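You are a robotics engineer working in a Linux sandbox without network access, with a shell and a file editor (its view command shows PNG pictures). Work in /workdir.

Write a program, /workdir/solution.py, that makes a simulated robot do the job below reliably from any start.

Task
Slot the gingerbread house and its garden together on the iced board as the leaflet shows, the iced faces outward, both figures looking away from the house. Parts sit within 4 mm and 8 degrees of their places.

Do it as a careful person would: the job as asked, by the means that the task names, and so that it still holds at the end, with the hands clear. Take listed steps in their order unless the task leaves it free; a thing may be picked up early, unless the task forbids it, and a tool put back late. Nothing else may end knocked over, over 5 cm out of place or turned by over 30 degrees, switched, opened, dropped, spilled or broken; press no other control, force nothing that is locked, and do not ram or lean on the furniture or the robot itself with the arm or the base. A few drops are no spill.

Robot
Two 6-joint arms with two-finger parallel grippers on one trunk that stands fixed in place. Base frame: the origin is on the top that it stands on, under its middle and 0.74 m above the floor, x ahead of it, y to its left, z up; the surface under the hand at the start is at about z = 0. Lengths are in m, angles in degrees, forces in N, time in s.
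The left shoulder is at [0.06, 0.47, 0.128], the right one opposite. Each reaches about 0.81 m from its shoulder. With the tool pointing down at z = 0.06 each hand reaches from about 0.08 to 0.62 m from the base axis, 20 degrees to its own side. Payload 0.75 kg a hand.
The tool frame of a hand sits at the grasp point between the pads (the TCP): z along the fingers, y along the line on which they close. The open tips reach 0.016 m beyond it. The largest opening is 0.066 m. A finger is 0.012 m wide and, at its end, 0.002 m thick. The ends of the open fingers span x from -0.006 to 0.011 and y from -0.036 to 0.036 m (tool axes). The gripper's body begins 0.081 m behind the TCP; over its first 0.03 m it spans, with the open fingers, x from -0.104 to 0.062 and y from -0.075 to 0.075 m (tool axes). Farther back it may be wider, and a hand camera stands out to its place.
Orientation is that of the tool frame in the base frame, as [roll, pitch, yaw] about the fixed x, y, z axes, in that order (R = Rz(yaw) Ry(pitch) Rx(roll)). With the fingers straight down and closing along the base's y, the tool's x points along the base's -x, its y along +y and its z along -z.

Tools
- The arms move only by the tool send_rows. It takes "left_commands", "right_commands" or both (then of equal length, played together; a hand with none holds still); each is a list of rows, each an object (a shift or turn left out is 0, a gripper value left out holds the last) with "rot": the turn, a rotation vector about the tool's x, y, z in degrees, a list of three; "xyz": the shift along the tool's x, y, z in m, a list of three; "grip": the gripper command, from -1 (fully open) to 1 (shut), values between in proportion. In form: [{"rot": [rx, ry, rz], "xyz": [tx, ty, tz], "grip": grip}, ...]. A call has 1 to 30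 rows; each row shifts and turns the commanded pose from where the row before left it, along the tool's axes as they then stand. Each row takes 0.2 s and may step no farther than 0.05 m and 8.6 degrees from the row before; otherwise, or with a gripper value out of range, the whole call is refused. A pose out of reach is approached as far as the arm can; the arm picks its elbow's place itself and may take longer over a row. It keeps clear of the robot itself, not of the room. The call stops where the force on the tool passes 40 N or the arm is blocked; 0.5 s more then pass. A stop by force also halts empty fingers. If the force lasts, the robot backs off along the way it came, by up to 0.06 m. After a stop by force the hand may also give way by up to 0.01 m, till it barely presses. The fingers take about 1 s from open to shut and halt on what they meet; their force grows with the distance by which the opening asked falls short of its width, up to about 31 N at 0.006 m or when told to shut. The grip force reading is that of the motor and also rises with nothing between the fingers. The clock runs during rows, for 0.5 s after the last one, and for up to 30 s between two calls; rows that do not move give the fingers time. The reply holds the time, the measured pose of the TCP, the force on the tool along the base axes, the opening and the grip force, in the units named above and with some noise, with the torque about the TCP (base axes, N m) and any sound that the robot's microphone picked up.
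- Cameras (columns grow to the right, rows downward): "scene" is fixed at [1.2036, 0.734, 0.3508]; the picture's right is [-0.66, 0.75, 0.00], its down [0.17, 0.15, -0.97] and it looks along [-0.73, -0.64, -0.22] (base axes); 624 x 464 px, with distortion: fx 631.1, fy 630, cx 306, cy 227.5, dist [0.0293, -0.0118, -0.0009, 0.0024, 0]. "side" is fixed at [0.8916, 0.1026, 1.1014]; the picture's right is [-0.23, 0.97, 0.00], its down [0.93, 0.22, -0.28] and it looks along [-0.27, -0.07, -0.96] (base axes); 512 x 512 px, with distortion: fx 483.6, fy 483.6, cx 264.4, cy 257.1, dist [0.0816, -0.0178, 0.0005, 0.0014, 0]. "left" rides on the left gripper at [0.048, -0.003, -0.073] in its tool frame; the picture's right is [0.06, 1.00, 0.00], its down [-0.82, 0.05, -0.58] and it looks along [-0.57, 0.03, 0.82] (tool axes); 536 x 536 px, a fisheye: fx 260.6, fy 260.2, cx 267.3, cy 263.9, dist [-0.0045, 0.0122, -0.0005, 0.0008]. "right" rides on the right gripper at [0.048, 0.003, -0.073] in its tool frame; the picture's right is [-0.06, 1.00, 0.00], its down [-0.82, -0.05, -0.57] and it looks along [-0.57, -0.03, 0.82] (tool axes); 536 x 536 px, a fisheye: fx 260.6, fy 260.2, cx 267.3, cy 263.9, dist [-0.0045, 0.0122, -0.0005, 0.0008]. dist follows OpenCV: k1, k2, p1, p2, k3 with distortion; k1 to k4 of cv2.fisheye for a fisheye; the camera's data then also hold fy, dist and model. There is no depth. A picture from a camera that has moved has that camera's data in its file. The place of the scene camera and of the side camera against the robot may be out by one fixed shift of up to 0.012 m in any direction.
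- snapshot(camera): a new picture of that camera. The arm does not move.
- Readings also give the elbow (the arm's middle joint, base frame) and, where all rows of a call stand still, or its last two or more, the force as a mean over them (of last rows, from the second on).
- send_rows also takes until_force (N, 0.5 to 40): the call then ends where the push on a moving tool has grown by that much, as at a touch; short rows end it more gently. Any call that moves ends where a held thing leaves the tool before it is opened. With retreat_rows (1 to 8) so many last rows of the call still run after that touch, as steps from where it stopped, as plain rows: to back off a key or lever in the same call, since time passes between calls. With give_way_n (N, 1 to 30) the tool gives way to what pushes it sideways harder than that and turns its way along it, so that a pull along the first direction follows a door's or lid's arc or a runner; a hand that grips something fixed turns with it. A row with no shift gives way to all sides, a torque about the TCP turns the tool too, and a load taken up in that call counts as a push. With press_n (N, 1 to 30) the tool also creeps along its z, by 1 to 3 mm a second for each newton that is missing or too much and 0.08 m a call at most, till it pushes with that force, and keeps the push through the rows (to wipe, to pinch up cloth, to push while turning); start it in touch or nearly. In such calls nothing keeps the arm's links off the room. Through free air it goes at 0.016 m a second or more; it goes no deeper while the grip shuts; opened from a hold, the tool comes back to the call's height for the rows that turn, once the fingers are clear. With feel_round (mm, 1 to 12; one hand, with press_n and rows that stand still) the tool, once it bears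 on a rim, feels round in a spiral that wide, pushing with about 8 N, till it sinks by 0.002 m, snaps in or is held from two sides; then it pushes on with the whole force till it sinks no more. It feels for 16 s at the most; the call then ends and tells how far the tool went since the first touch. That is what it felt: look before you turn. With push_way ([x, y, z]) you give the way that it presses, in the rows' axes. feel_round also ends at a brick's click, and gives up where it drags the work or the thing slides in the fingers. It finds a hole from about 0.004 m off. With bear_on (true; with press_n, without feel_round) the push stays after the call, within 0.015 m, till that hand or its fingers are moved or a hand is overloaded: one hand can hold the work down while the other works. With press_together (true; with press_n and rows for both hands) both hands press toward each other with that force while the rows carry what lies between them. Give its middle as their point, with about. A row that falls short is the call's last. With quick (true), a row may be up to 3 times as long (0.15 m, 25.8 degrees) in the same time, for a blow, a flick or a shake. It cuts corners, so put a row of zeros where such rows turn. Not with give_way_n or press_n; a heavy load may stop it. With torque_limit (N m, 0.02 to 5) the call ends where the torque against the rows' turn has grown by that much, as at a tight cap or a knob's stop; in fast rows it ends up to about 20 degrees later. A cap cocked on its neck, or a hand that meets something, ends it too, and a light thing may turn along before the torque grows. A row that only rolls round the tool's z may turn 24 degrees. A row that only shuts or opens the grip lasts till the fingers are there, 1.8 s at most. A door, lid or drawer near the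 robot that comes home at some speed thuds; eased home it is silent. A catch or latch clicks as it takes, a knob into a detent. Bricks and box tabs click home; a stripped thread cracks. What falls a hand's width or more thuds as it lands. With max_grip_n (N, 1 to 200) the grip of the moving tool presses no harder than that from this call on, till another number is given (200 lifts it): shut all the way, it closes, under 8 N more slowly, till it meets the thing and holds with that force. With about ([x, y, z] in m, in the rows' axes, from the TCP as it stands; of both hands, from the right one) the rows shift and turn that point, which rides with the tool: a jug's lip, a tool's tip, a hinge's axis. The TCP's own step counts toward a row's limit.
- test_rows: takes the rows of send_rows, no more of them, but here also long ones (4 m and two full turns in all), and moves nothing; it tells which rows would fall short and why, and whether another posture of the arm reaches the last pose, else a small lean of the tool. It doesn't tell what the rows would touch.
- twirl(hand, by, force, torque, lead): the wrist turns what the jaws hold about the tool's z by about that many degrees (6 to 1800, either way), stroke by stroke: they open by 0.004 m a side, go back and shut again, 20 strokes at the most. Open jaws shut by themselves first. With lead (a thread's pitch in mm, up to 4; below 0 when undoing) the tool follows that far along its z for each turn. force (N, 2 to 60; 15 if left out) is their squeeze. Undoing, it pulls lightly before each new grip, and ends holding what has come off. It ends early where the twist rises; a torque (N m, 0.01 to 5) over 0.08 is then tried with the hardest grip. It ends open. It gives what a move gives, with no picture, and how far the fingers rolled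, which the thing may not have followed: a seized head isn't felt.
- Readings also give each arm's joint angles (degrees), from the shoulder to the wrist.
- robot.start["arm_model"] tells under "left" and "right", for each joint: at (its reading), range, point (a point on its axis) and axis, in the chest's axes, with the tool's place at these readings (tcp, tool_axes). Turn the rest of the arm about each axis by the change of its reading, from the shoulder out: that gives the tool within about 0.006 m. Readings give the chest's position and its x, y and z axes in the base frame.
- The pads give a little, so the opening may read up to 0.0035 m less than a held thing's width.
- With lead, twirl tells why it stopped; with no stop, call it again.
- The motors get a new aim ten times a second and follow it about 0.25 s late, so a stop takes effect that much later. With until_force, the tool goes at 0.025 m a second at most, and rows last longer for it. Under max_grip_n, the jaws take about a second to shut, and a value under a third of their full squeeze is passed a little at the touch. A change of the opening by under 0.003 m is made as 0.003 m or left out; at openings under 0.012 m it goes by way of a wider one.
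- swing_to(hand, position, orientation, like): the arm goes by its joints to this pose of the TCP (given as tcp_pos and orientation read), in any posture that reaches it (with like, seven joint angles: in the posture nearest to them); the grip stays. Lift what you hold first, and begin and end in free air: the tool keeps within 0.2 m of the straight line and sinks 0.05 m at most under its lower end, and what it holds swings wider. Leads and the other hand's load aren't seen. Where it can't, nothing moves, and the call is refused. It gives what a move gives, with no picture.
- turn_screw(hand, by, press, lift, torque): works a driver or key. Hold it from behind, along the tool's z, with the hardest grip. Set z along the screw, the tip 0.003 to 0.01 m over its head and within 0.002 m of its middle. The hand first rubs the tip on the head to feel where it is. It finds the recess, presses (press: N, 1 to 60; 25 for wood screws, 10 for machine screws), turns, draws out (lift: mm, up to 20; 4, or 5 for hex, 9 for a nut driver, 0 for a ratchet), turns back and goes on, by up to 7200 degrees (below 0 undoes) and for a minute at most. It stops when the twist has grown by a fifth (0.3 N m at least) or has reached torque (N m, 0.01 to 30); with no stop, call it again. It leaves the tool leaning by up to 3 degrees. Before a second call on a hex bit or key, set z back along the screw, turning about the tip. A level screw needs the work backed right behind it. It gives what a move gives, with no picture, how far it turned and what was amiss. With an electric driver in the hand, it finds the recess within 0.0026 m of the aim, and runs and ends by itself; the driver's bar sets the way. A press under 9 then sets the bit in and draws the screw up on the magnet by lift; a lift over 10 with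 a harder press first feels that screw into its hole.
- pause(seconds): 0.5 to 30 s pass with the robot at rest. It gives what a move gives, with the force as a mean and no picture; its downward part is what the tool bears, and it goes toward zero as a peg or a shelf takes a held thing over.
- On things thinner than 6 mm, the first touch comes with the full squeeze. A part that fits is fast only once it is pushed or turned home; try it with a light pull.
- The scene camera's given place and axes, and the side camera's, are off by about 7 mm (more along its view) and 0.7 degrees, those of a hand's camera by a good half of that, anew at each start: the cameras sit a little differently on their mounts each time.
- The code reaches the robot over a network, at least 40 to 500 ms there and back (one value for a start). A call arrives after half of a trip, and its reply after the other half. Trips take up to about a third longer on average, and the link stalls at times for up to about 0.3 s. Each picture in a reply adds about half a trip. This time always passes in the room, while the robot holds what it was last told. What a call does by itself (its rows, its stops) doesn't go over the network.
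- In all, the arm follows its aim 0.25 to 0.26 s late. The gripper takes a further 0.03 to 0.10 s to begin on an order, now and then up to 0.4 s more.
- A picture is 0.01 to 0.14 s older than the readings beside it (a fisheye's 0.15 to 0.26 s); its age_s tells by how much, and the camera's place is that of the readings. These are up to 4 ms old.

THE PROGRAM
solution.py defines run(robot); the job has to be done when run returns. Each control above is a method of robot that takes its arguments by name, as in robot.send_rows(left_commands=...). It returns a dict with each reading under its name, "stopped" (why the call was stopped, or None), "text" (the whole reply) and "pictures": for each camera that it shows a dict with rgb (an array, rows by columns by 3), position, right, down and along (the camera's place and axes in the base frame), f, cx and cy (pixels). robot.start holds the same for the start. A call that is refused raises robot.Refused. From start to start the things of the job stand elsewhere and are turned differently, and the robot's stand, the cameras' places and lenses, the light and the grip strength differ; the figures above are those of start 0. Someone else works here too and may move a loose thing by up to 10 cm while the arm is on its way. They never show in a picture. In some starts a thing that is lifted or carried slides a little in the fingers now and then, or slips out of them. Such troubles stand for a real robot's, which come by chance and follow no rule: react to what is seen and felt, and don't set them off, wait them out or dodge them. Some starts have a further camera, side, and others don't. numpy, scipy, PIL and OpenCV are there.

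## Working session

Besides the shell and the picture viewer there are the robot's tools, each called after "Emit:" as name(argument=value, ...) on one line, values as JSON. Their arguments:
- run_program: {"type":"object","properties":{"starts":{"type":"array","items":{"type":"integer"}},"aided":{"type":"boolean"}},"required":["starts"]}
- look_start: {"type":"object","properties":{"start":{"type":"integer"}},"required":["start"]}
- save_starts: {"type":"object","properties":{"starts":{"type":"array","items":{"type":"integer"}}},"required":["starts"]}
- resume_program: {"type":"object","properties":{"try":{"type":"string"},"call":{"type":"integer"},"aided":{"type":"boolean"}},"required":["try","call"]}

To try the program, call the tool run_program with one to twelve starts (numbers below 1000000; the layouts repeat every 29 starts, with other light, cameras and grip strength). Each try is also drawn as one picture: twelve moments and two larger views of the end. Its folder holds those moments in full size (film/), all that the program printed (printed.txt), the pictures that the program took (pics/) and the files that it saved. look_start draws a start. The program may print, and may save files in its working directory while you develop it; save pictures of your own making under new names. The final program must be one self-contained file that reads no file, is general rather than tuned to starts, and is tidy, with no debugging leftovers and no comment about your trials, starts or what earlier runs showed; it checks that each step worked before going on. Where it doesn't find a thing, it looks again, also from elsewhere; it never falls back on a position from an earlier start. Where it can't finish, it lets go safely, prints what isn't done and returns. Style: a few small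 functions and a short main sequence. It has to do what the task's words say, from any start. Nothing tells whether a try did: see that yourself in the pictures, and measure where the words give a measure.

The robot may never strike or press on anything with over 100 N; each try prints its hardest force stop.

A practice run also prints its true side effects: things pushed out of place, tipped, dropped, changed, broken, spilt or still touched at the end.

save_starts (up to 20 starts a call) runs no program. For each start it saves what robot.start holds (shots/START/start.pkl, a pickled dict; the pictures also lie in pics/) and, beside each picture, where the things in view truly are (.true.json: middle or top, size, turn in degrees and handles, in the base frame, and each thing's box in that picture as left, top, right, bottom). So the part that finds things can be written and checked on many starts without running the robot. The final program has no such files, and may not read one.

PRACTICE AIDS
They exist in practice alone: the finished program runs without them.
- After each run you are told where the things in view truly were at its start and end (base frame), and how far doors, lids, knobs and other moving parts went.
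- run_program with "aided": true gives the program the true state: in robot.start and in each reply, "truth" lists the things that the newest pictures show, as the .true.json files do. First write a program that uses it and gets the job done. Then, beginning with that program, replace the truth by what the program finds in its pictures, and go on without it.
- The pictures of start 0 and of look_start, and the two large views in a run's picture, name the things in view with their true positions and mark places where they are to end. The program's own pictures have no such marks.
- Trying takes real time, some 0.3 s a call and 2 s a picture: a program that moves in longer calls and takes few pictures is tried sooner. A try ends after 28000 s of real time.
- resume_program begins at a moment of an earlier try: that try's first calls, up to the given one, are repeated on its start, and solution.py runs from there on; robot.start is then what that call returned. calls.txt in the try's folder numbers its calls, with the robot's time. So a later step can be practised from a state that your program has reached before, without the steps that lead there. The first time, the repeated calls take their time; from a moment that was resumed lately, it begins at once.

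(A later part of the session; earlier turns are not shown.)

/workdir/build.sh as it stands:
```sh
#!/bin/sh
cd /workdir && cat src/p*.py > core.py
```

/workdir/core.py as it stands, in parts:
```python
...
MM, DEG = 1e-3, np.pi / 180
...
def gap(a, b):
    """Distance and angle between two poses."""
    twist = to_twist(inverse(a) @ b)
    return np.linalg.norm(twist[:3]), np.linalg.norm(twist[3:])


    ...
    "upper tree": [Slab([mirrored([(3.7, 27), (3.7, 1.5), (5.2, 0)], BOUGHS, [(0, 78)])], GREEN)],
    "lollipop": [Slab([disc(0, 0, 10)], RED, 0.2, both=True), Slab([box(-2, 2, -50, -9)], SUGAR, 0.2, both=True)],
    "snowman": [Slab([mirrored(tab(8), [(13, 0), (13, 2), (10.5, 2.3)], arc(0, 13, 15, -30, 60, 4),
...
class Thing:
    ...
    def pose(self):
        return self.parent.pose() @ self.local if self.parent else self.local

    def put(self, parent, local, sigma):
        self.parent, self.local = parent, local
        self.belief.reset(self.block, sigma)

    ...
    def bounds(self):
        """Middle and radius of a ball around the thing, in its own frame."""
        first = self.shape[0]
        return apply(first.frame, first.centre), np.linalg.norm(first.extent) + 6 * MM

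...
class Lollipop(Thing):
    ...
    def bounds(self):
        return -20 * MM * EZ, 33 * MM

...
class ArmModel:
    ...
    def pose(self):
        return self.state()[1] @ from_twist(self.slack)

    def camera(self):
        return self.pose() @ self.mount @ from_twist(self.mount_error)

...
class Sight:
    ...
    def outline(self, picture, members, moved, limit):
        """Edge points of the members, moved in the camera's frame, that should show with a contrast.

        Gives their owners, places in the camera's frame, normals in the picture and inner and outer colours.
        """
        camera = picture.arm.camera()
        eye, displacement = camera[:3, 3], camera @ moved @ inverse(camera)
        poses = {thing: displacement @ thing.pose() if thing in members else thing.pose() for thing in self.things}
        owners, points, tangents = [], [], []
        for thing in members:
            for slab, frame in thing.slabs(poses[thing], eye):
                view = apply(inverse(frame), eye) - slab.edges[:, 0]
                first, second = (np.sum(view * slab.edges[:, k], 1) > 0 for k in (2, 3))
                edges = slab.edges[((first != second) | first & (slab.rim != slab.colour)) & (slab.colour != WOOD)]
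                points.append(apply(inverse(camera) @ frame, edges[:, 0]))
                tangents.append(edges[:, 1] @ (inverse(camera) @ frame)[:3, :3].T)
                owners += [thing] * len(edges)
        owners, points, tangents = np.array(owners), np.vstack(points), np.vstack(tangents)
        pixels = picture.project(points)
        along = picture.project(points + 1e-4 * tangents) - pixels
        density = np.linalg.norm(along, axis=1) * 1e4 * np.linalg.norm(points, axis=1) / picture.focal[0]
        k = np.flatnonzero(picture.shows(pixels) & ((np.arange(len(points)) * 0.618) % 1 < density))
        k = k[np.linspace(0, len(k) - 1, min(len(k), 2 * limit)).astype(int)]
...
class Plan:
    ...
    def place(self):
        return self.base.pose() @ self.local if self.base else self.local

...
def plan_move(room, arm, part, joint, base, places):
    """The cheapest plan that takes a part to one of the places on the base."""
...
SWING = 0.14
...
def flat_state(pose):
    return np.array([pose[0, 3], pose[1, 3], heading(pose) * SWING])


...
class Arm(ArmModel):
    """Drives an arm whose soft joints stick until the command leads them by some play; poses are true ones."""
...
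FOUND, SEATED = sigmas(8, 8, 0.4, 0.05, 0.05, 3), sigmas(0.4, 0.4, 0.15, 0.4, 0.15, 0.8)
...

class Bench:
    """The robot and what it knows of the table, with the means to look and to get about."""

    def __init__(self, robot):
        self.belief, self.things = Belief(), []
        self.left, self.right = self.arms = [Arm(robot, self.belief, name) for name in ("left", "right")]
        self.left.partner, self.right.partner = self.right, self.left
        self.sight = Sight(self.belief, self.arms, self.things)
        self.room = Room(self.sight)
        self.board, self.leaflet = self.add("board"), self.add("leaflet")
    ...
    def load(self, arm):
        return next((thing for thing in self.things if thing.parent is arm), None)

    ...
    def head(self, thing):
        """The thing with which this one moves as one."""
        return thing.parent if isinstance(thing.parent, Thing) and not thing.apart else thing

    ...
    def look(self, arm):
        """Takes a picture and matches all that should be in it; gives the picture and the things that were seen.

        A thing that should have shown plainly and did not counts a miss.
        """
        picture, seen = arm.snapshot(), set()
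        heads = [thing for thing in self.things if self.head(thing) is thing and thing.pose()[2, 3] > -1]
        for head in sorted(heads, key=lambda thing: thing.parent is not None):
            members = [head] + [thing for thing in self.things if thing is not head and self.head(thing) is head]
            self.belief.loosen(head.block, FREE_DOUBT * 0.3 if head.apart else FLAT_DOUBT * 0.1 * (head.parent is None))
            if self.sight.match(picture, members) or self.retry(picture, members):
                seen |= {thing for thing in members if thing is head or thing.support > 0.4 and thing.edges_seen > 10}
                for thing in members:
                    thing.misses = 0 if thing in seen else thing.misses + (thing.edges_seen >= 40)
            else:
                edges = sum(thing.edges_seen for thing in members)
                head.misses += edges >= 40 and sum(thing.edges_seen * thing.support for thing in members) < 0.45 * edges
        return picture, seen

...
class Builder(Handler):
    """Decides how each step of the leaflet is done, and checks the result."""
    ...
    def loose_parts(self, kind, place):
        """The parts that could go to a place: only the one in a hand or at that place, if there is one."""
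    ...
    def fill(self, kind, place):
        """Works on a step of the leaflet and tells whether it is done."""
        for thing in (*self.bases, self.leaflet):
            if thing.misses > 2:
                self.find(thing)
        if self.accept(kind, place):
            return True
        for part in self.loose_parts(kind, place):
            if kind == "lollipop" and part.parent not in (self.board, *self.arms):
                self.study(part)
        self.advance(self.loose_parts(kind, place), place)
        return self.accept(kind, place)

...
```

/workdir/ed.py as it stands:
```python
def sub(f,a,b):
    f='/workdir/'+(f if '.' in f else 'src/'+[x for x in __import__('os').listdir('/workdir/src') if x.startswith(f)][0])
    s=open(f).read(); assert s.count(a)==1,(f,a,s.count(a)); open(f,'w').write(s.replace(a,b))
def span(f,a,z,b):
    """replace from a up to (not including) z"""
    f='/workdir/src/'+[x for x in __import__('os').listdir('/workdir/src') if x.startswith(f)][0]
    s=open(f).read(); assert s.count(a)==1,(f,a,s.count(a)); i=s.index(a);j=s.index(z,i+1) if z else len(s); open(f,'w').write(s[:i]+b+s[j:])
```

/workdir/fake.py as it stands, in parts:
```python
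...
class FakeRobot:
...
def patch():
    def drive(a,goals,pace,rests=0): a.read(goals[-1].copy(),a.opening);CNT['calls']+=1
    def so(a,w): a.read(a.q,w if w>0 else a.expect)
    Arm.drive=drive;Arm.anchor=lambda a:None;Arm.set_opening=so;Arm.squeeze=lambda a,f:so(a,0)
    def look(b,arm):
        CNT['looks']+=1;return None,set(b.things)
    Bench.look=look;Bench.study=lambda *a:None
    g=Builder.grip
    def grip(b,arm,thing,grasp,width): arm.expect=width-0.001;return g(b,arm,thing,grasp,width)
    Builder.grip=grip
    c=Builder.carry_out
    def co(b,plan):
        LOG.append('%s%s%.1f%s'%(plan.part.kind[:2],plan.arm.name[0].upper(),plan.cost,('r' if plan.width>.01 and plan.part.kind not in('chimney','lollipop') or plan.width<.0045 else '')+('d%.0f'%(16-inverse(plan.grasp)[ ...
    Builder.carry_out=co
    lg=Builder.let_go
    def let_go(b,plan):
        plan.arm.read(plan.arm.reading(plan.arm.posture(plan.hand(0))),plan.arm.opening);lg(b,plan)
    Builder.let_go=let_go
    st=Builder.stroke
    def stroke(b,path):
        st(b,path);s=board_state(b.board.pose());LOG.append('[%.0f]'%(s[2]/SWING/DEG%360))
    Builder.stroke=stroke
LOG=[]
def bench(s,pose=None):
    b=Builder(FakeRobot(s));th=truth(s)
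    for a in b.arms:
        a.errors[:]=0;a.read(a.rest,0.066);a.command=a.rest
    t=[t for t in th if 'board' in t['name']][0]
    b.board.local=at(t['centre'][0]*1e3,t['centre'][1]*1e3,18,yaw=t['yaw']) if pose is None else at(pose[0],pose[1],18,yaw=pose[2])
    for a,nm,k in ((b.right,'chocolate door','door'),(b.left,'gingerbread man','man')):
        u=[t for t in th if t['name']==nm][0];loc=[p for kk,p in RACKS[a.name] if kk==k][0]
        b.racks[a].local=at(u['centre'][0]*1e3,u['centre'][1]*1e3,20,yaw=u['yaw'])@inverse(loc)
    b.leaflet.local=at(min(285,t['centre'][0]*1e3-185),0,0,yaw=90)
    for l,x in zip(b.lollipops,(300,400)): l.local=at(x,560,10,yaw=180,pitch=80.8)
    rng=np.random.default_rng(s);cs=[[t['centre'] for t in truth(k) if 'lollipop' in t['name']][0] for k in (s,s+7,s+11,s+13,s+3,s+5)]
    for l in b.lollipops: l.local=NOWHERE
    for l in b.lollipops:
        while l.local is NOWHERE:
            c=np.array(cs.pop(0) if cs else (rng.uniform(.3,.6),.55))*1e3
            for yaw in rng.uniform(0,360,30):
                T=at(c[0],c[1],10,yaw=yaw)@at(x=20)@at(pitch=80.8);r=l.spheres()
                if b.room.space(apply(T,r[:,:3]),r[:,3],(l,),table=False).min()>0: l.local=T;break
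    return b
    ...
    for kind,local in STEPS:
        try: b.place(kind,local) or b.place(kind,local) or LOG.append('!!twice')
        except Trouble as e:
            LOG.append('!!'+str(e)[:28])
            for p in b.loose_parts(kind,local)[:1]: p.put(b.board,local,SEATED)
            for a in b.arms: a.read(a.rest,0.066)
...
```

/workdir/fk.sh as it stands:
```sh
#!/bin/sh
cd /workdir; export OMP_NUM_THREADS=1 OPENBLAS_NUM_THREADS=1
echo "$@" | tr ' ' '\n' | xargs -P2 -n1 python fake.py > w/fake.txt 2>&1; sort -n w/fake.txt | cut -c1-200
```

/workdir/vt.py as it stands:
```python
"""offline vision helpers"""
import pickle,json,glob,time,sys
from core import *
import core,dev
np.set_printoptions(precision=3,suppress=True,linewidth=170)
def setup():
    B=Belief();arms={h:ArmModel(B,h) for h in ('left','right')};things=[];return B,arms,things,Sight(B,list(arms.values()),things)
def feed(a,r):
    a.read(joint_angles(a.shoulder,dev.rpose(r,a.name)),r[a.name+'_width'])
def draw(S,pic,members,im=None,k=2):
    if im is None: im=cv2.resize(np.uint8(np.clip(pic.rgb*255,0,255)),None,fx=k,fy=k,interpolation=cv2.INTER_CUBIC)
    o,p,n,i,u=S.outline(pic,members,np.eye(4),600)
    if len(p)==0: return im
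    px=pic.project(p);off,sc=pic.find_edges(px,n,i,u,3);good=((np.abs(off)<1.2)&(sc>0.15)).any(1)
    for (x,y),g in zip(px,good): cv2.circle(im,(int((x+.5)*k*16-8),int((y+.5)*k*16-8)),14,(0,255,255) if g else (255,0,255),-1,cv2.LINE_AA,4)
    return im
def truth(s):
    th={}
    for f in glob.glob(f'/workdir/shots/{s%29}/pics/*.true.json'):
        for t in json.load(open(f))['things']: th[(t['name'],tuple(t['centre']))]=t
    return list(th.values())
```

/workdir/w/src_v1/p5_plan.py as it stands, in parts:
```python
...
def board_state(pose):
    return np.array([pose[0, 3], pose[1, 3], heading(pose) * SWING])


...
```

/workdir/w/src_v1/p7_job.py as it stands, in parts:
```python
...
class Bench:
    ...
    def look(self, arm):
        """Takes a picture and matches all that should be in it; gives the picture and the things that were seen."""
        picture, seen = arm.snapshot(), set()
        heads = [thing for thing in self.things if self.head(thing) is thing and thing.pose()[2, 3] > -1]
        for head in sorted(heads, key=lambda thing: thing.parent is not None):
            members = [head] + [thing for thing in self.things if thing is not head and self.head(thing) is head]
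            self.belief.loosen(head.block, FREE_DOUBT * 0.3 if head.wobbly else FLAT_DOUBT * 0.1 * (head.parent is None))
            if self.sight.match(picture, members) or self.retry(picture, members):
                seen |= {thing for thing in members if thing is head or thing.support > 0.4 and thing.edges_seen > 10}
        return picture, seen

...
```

View /workdir/w/show.png

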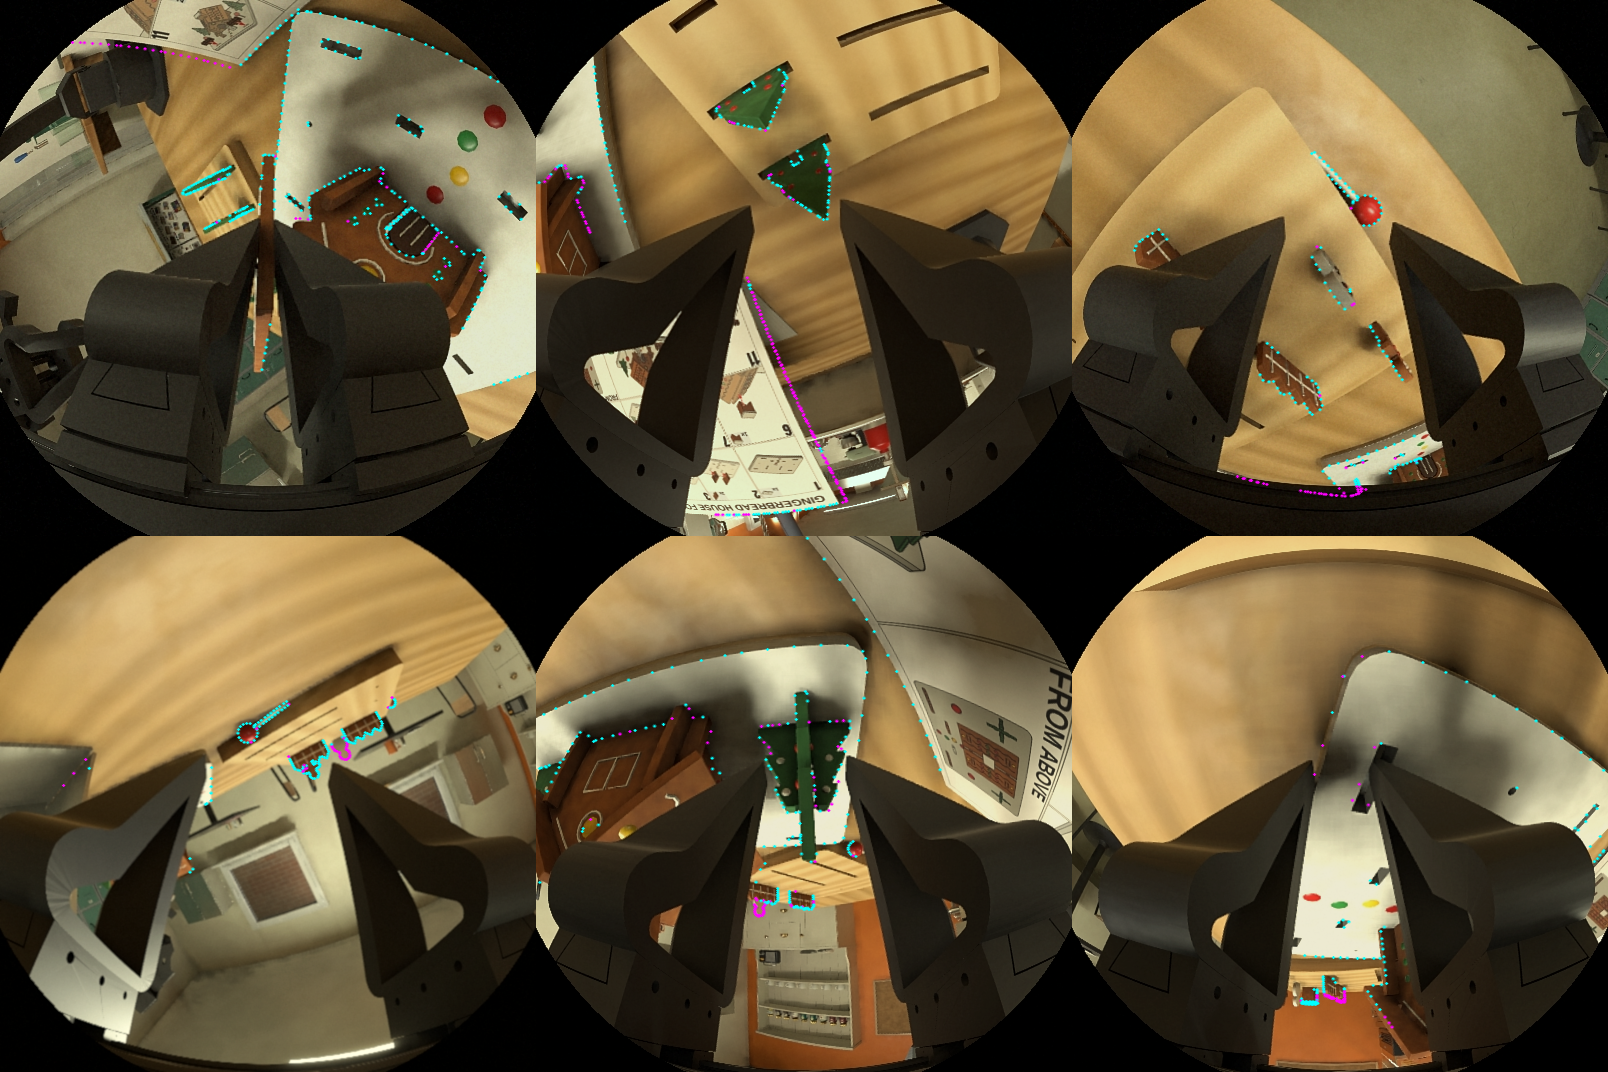

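```bash
cd /workdir; cat > /tmp/e3.py <<'E'
import sys;sys.path.insert(0,'/workdir')
from ed import *
sub('p7','''                for thing in members:
                    thing.misses = 0 if thing in seen else thing.misses + (thing.edges_seen >= 40)
            else:
                edges = sum(thing.edges_seen for thing in members)
                head.misses += edges >= 40 and sum(thing.edges_seen * thing.support for thing in members) < 0.45 * edges
''','''                for thing in members:
                    thing.misses = 0 if thing in seen else thing.misses + is_absent([thing], arm)
            else:
                head.misses += is_absent(members, arm)
''')
sub('p7','''class Bench:
''','''def is_absent(things, arm):
    """Whether the things should have shown plainly in the arm's last picture, and did not."""
    edges = sum(thing.edges_seen for thing in things)
    return (edges >= 40 and sum(thing.edges_seen * thing.support for thing in things) < 0.3 * edges
            and gap(things[0].pose(), arm.camera())[0] < 0.22 + things[0].bounds()[1] * 1.2)


class Bench:
''')
sub('p7','''        """Takes a picture and matches all that should be in it; gives the picture and the things that were seen.

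        A thing that should have shown plainly and did not counts a miss.
        """
''','''        """Takes a picture and matches all that should be in it; gives the picture and the things that were seen."""
''')
sub('p7','''0.22 + things[0].bounds()[1] * 1.2)''','''0.26 + things[0].bounds()[1])''')
sub('p8','if thing.misses > 2:','if thing.misses > 3:')
sub('fake.py','''    def look(b,arm):''','''    Arm.wait=lambda a:None
    def look(b,arm):''')
sub('fake.py','''    g=Builder.grip''','''    g=Builder.grip''')
sub('fake.py','''    def stroke(b,path):
        st(b,path);s=board_state(b.board.pose());LOG.append('[%.0f]'%(s[2]/SWING/DEG%360))''','''    def stroke(b,t,path):
        st(b,t,path);s=flat_state(t.pose());LOG.append('[%.0f]'%(s[2]/SWING/DEG%360) if t is b.board else '[RACK]')''')
sub('fake.py','''        try: b.place(kind,local) or b.place(kind,local) or LOG.append('!!twice')''','''        try: b.fill(kind,local) or b.fill(kind,local) or b.fill(kind,local) or LOG.append('!!thrice')''')
sub('fake.py','''            for p in b.loose_parts(kind,local)[:1]: p.put(b.board,local,SEATED)''','''            for p in b.loose_parts(kind,local)[:1]: p.put(b.board,local,SEATED);p.place=local''')
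E
python /tmp/e3.py; ./build.sh; python - <<'E'
import pickle,glob
W=pickle.load(open('/workdir/w/worlds.pkl','rb'))
for s in (30,31,33,34,35,37,38,39):
    st=pickle.load(open(f'/workdir/runs/032_start{s}/look015.pkl','rb'))[0]
    W[s]={'things':st['things']}
    print(s,[(k,p,l is None) for k,p,l in st['things'] if isinstance(p,str) or l is None])
pickle.dump(W,open('/workdir/w/worlds.pkl','wb'))
E
grep -n "def truth" -A4 vt.py; sed -i 's/th=truth(s)/th=truth(s%29)/; s/for k in (s,s+7,s+11,s+13,s+3,s+5)/for k in np.array((s,s+7,s+11,s+13,s+3,s+5))%29/' fake.py; time ./fk.sh 37 38 30 39
```

```text
30 []
31 []
33 []
34 []
35 []
37 []
38 []
39 []
17:def truth(s):
18-    th={}
19-    for f in glob.glob(f'/workdir/shots/{s%29}/pics/*.true.json'):
20-        for t in json.load(open(f))['things']: th[(t['name'],tuple(t['centre']))]=t
21-    return list(th.values())
30 218s [195] [255] [225] [120] [135] loL2.9d3b55rP loL1.0d6b43r loL1.8d6b90rP [165] loL2.0d3b33r snL2.3P snL2.0 maL1.4P [225]
37 86s [240] [225] [165] loL1.8d3b33r [RACK] loL3.4d3b33r maL0.3P [225]
38 206s [195] waR1.8 [255] doR2.5 [225] [120] [150] loL1.0d6b90r loL4.0d3b90rP [165] loL1.5d3b33r snL2.0 maL0.2P [210]
39 220s [90] [156] [180] [165] [180] [132] [120] loL1.2d3b55r loL2.4d3b70rP [165] loL1.1d6b55r snL4.3rP snL1.9 maL3.0rP [225]
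real	7m7.286s
user	11m37.348s
sys	0m27.269s
```

```bash
cd /workdir; cat > t34.py <<'E'
"""hardship of taking parts for rack shifts"""
import sys;from fake import *
np.set_printoptions(precision=1,suppress=True,linewidth=200)
W=pickle.load(open('/workdir/w/worlds.pkl','rb'))
for s in map(int,sys.argv[1:]):
    b=bench(s)
    if s in W:
        for t,(k,p,l) in zip(b.things,W[s]['things']): t.local=l
    b.board.local=at(420,-60,18,yaw=180)
    for t in b.things:
        if t.kind in('roof','chimney'): t.put(None,NOWHERE,FOUND)
    rack=b.racks[b.left];now=rack.local;o=''
    for group in (b.lollipops,[t for t in b.things if t.kind=='snowman'],[t for t in b.things if t.kind=='man']):
      for part in group:
        if part.kind=='lollipop' and s not in W: continue
        c=[]
        for d in [(0,0)]+[(33*np.cos(a),33*np.sin(a)) for a in np.array([135,180,225])*DEG]:
            rack.local=at(*d)@now;p=plan_move(b.room,b.left,part,LAYING,None,[part.pose()]);c.append('%.1f%s'%(p.cost,'r' if p.width>.021 else ''))
        rack.local=now;o+=' %s(%.0f,%.0f) %s |'%(part.kind[:2],*(part.pose()[:2,3]*1e3),' '.join(c))
      for part in group: part.put(None,NOWHERE,FOUND)
    print(s,o,flush=True)
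E
export OMP_NUM_THREADS=1 OPENBLAS_NUM_THREADS=1; time (python t34.py 37 38 39 30 31 33 34 35 3 7 13 15 18 22 > w/a.txt 2>&1 &  python t34.py 0 11 12 14 16 17 19 20 21 23 24 25 26 27 28 > w/b.txt 2>&1; wait); cat w/a.txt w/b.txt
```

```text
37  lo(644,381) 2.3 2.3 1.2 1.0 | lo(652,264) inf 2.3 2.0 5.7 | sn(611,264) 3.0 0.3 0.2 0.6 | ma(593,196) 1.7 0.3 0.3 0.5 |
38  lo(648,447) 3.5 2.9 2.9 2.9 | lo(391,501) 1.1 inf 1.4 1.1 | sn(608,412) 0.2 0.2 0.2 0.2 | ma(624,344) 0.2 0.2 0.2 0.2 |
39  lo(390,436) 2.6 2.8 2.8 2.8 | lo(438,506) 1.3 inf 1.2 1.1 | sn(645,347) 4.3r 1.0 0.5 1.4 | ma(635,277) 3.0r 0.7 0.4 0.9 |
30  lo(677,226) 3.5 2.4 2.4 3.1 | lo(528,490) 1.8 2.4 1.8 1.8 | sn(624,341) 2.4 0.2 0.2 0.5 | ma(610,273) 1.4 0.2 0.2 0.3 |
31  lo(346,460) 1.1 1.1 1.1 1.1 | lo(671,490) 2.6 inf 2.0 2.0 | sn(658,362) 4.3r 2.8 1.7 4.3r | ma(646,293) 3.1r 1.9 1.1 2.9 |
33  lo(395,186) 2.3 inf inf inf | lo(615,398) 2.1 inf 2.8 1.2 | sn(648,278) 0.5 0.3 0.3 0.3 | ma(657,209) 1.2 0.4 0.4 0.5 |
34  lo(344,223) 1.5 inf inf inf | lo(558,188) 3.1 1.1 2.4 inf | sn(605,315) 0.2 0.2 0.2 0.2 | ma(614,246) 0.3 0.2 0.2 0.2 |
35  lo(333,380) 1.8 inf inf inf | lo(487,490) 2.9 inf 2.9 1.1 | sn(603,370) 0.2 0.2 0.2 0.2 | ma(603,300) 0.2 0.2 0.2 0.2 |
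3  lo(613,463) 1.2 1.1 0.9 0.9 | lo(293,277) 2.5 2.0 2.8 inf | sn(563,345) 0.2 0.2 0.2 0.2 | ma(554,275) 0.2 0.2 0.2 0.2 |
7  lo(338,292) 1.1 1.2 1.7 1.4 | lo(667,433) inf 1.8 1.4 1.6 | sn(629,377) 0.3 0.2 0.2 0.2 | ma(634,307) 0.4 0.2 0.2 0.3 |
13  lo(346,405) 1.1 2.6 inf 2.6 | lo(639,518) 1.5 1.5 1.5 1.5 | sn(634,367) 1.2 0.2 0.2 0.3 | ma(631,297) 0.8 0.3 0.2 0.3 |
15  lo(340,397) 1.4 1.7 inf inf | lo(470,470) 0.0 0.0 0.0 0.0 | sn(624,415) 0.2 0.2 0.2 0.2 | ma(636,346) 0.3 0.2 0.2 0.2 |
18  lo(346,455) 1.2 1.8 inf 2.4 | lo(434,519) 1.9 inf inf 1.1 | sn(640,422) 0.5 0.2 0.2 0.2 | ma(649,353) 0.5 0.3 0.2 0.3 |
22  lo(302,418) 2.3 inf inf 1.3 | lo(356,398) 0.0 0.0 0.0 0.0 | sn(561,306) 0.2 0.2 0.2 0.2 | ma(557,236) 0.2 0.2 0.2 0.2 |
0  sn(648,329) 0.7 0.3 0.3 0.3 | ma(654,259) 1.1 0.4 0.3 0.5 |
11  sn(606,335) 0.2 0.2 0.2 0.2 | ma(610,265) 0.3 0.2 0.2 0.2 |
12  sn(613,375) 0.2 0.2 0.2 0.2 | ma(615,305) 0.3 0.2 0.2 0.2 |
14  sn(633,366) 2.0 0.3 0.2 0.3 | ma(627,296) 1.2 0.3 0.2 0.3 |
16  sn(611,270) 0.3 0.2 0.2 0.2 | ma(620,201) 0.4 0.2 0.2 0.3 |
17  sn(665,361) 4.4r 4.3r 1.5 4.1 | ma(660,291) 3.1r 2.3 0.9 2.5 |
19  sn(638,424) 0.4 0.2 0.2 0.2 | ma(649,355) 0.5 0.2 0.2 0.3 |
20  sn(591,297) 0.2 0.2 0.2 0.2 | ma(604,228) 0.2 0.2 0.2 0.2 |
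21  sn(615,370) 0.3 0.2 0.2 0.2 | ma(615,300) 0.3 0.2 0.2 0.2 |
23  sn(662,412) 4.3r 1.8 0.7 1.1 | ma(663,342) 3.1r 1.1 0.5 0.8 |
24  sn(657,411) 2.5 0.5 0.3 0.4 | ma(664,341) 2.0 0.5 0.3 0.5 |
25  sn(603,412) 0.2 0.2 0.2 0.2 | ma(610,342) 0.2 0.2 0.2 0.2 |
26  sn(560,369) 0.2 0.2 0.2 0.2 | ma(565,299) 0.2 0.2 0.2 0.2 |
27  sn(599,382) 0.2 0.2 0.2 0.2 | ma(606,312) 0.2 0.2 0.2 0.2 |
28  sn(626,304) 1.1 0.2 0.2 0.3 | ma(620,234) 0.9 0.3 0.3 0.4 |
real	1m22.884s
user	2m8.620s
sys	0m5.848s
```

```bash
cd /workdir; ls; wc -l src/*.py core.py
```

```text
__pycache__
an10.py
an15.py
an15b.py
an16.py
an16b.py
an20.py
an8.py
build.sh
cal0.py
core.py
dbg.py
dev.py
ed.py
ef.py
fake.py
fk.sh
lg.sh
pics
plot.py
rs.py
runs
shots
show.py
showt.py
sol_dev.py
sol_house.py
sol_res.py
sol_tab.py
solution.py
src
st.py
start0
t1.py
t10.py
t11.py
t12.py
t13.py
t14.py
t15.py
t16.py
t17.py
t18.py
t19.py
t2.py
t20.py
t21.py
t22.py
t23.py
t24.py
t25.py
t26.py
t27.py
t28.py
t29.py
t3.py
t30.py
t31.py
t32.py
t33.py
t34.py
t4.py
t5.py
t6.py
t7.py
t8.py
t9.py
tr.py
vt.py
w
   190 src/p1_math.py
   189 src/p2_kit.py
   177 src/p3_belief.py
   304 src/p4_vision.py
   389 src/p5_plan.py
   142 src/p6_arm.py
   255 src/p7_job.py
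   464 src/p8_work.py
    29 src/p9_main.py
  2139 core.py
  4278 total
```

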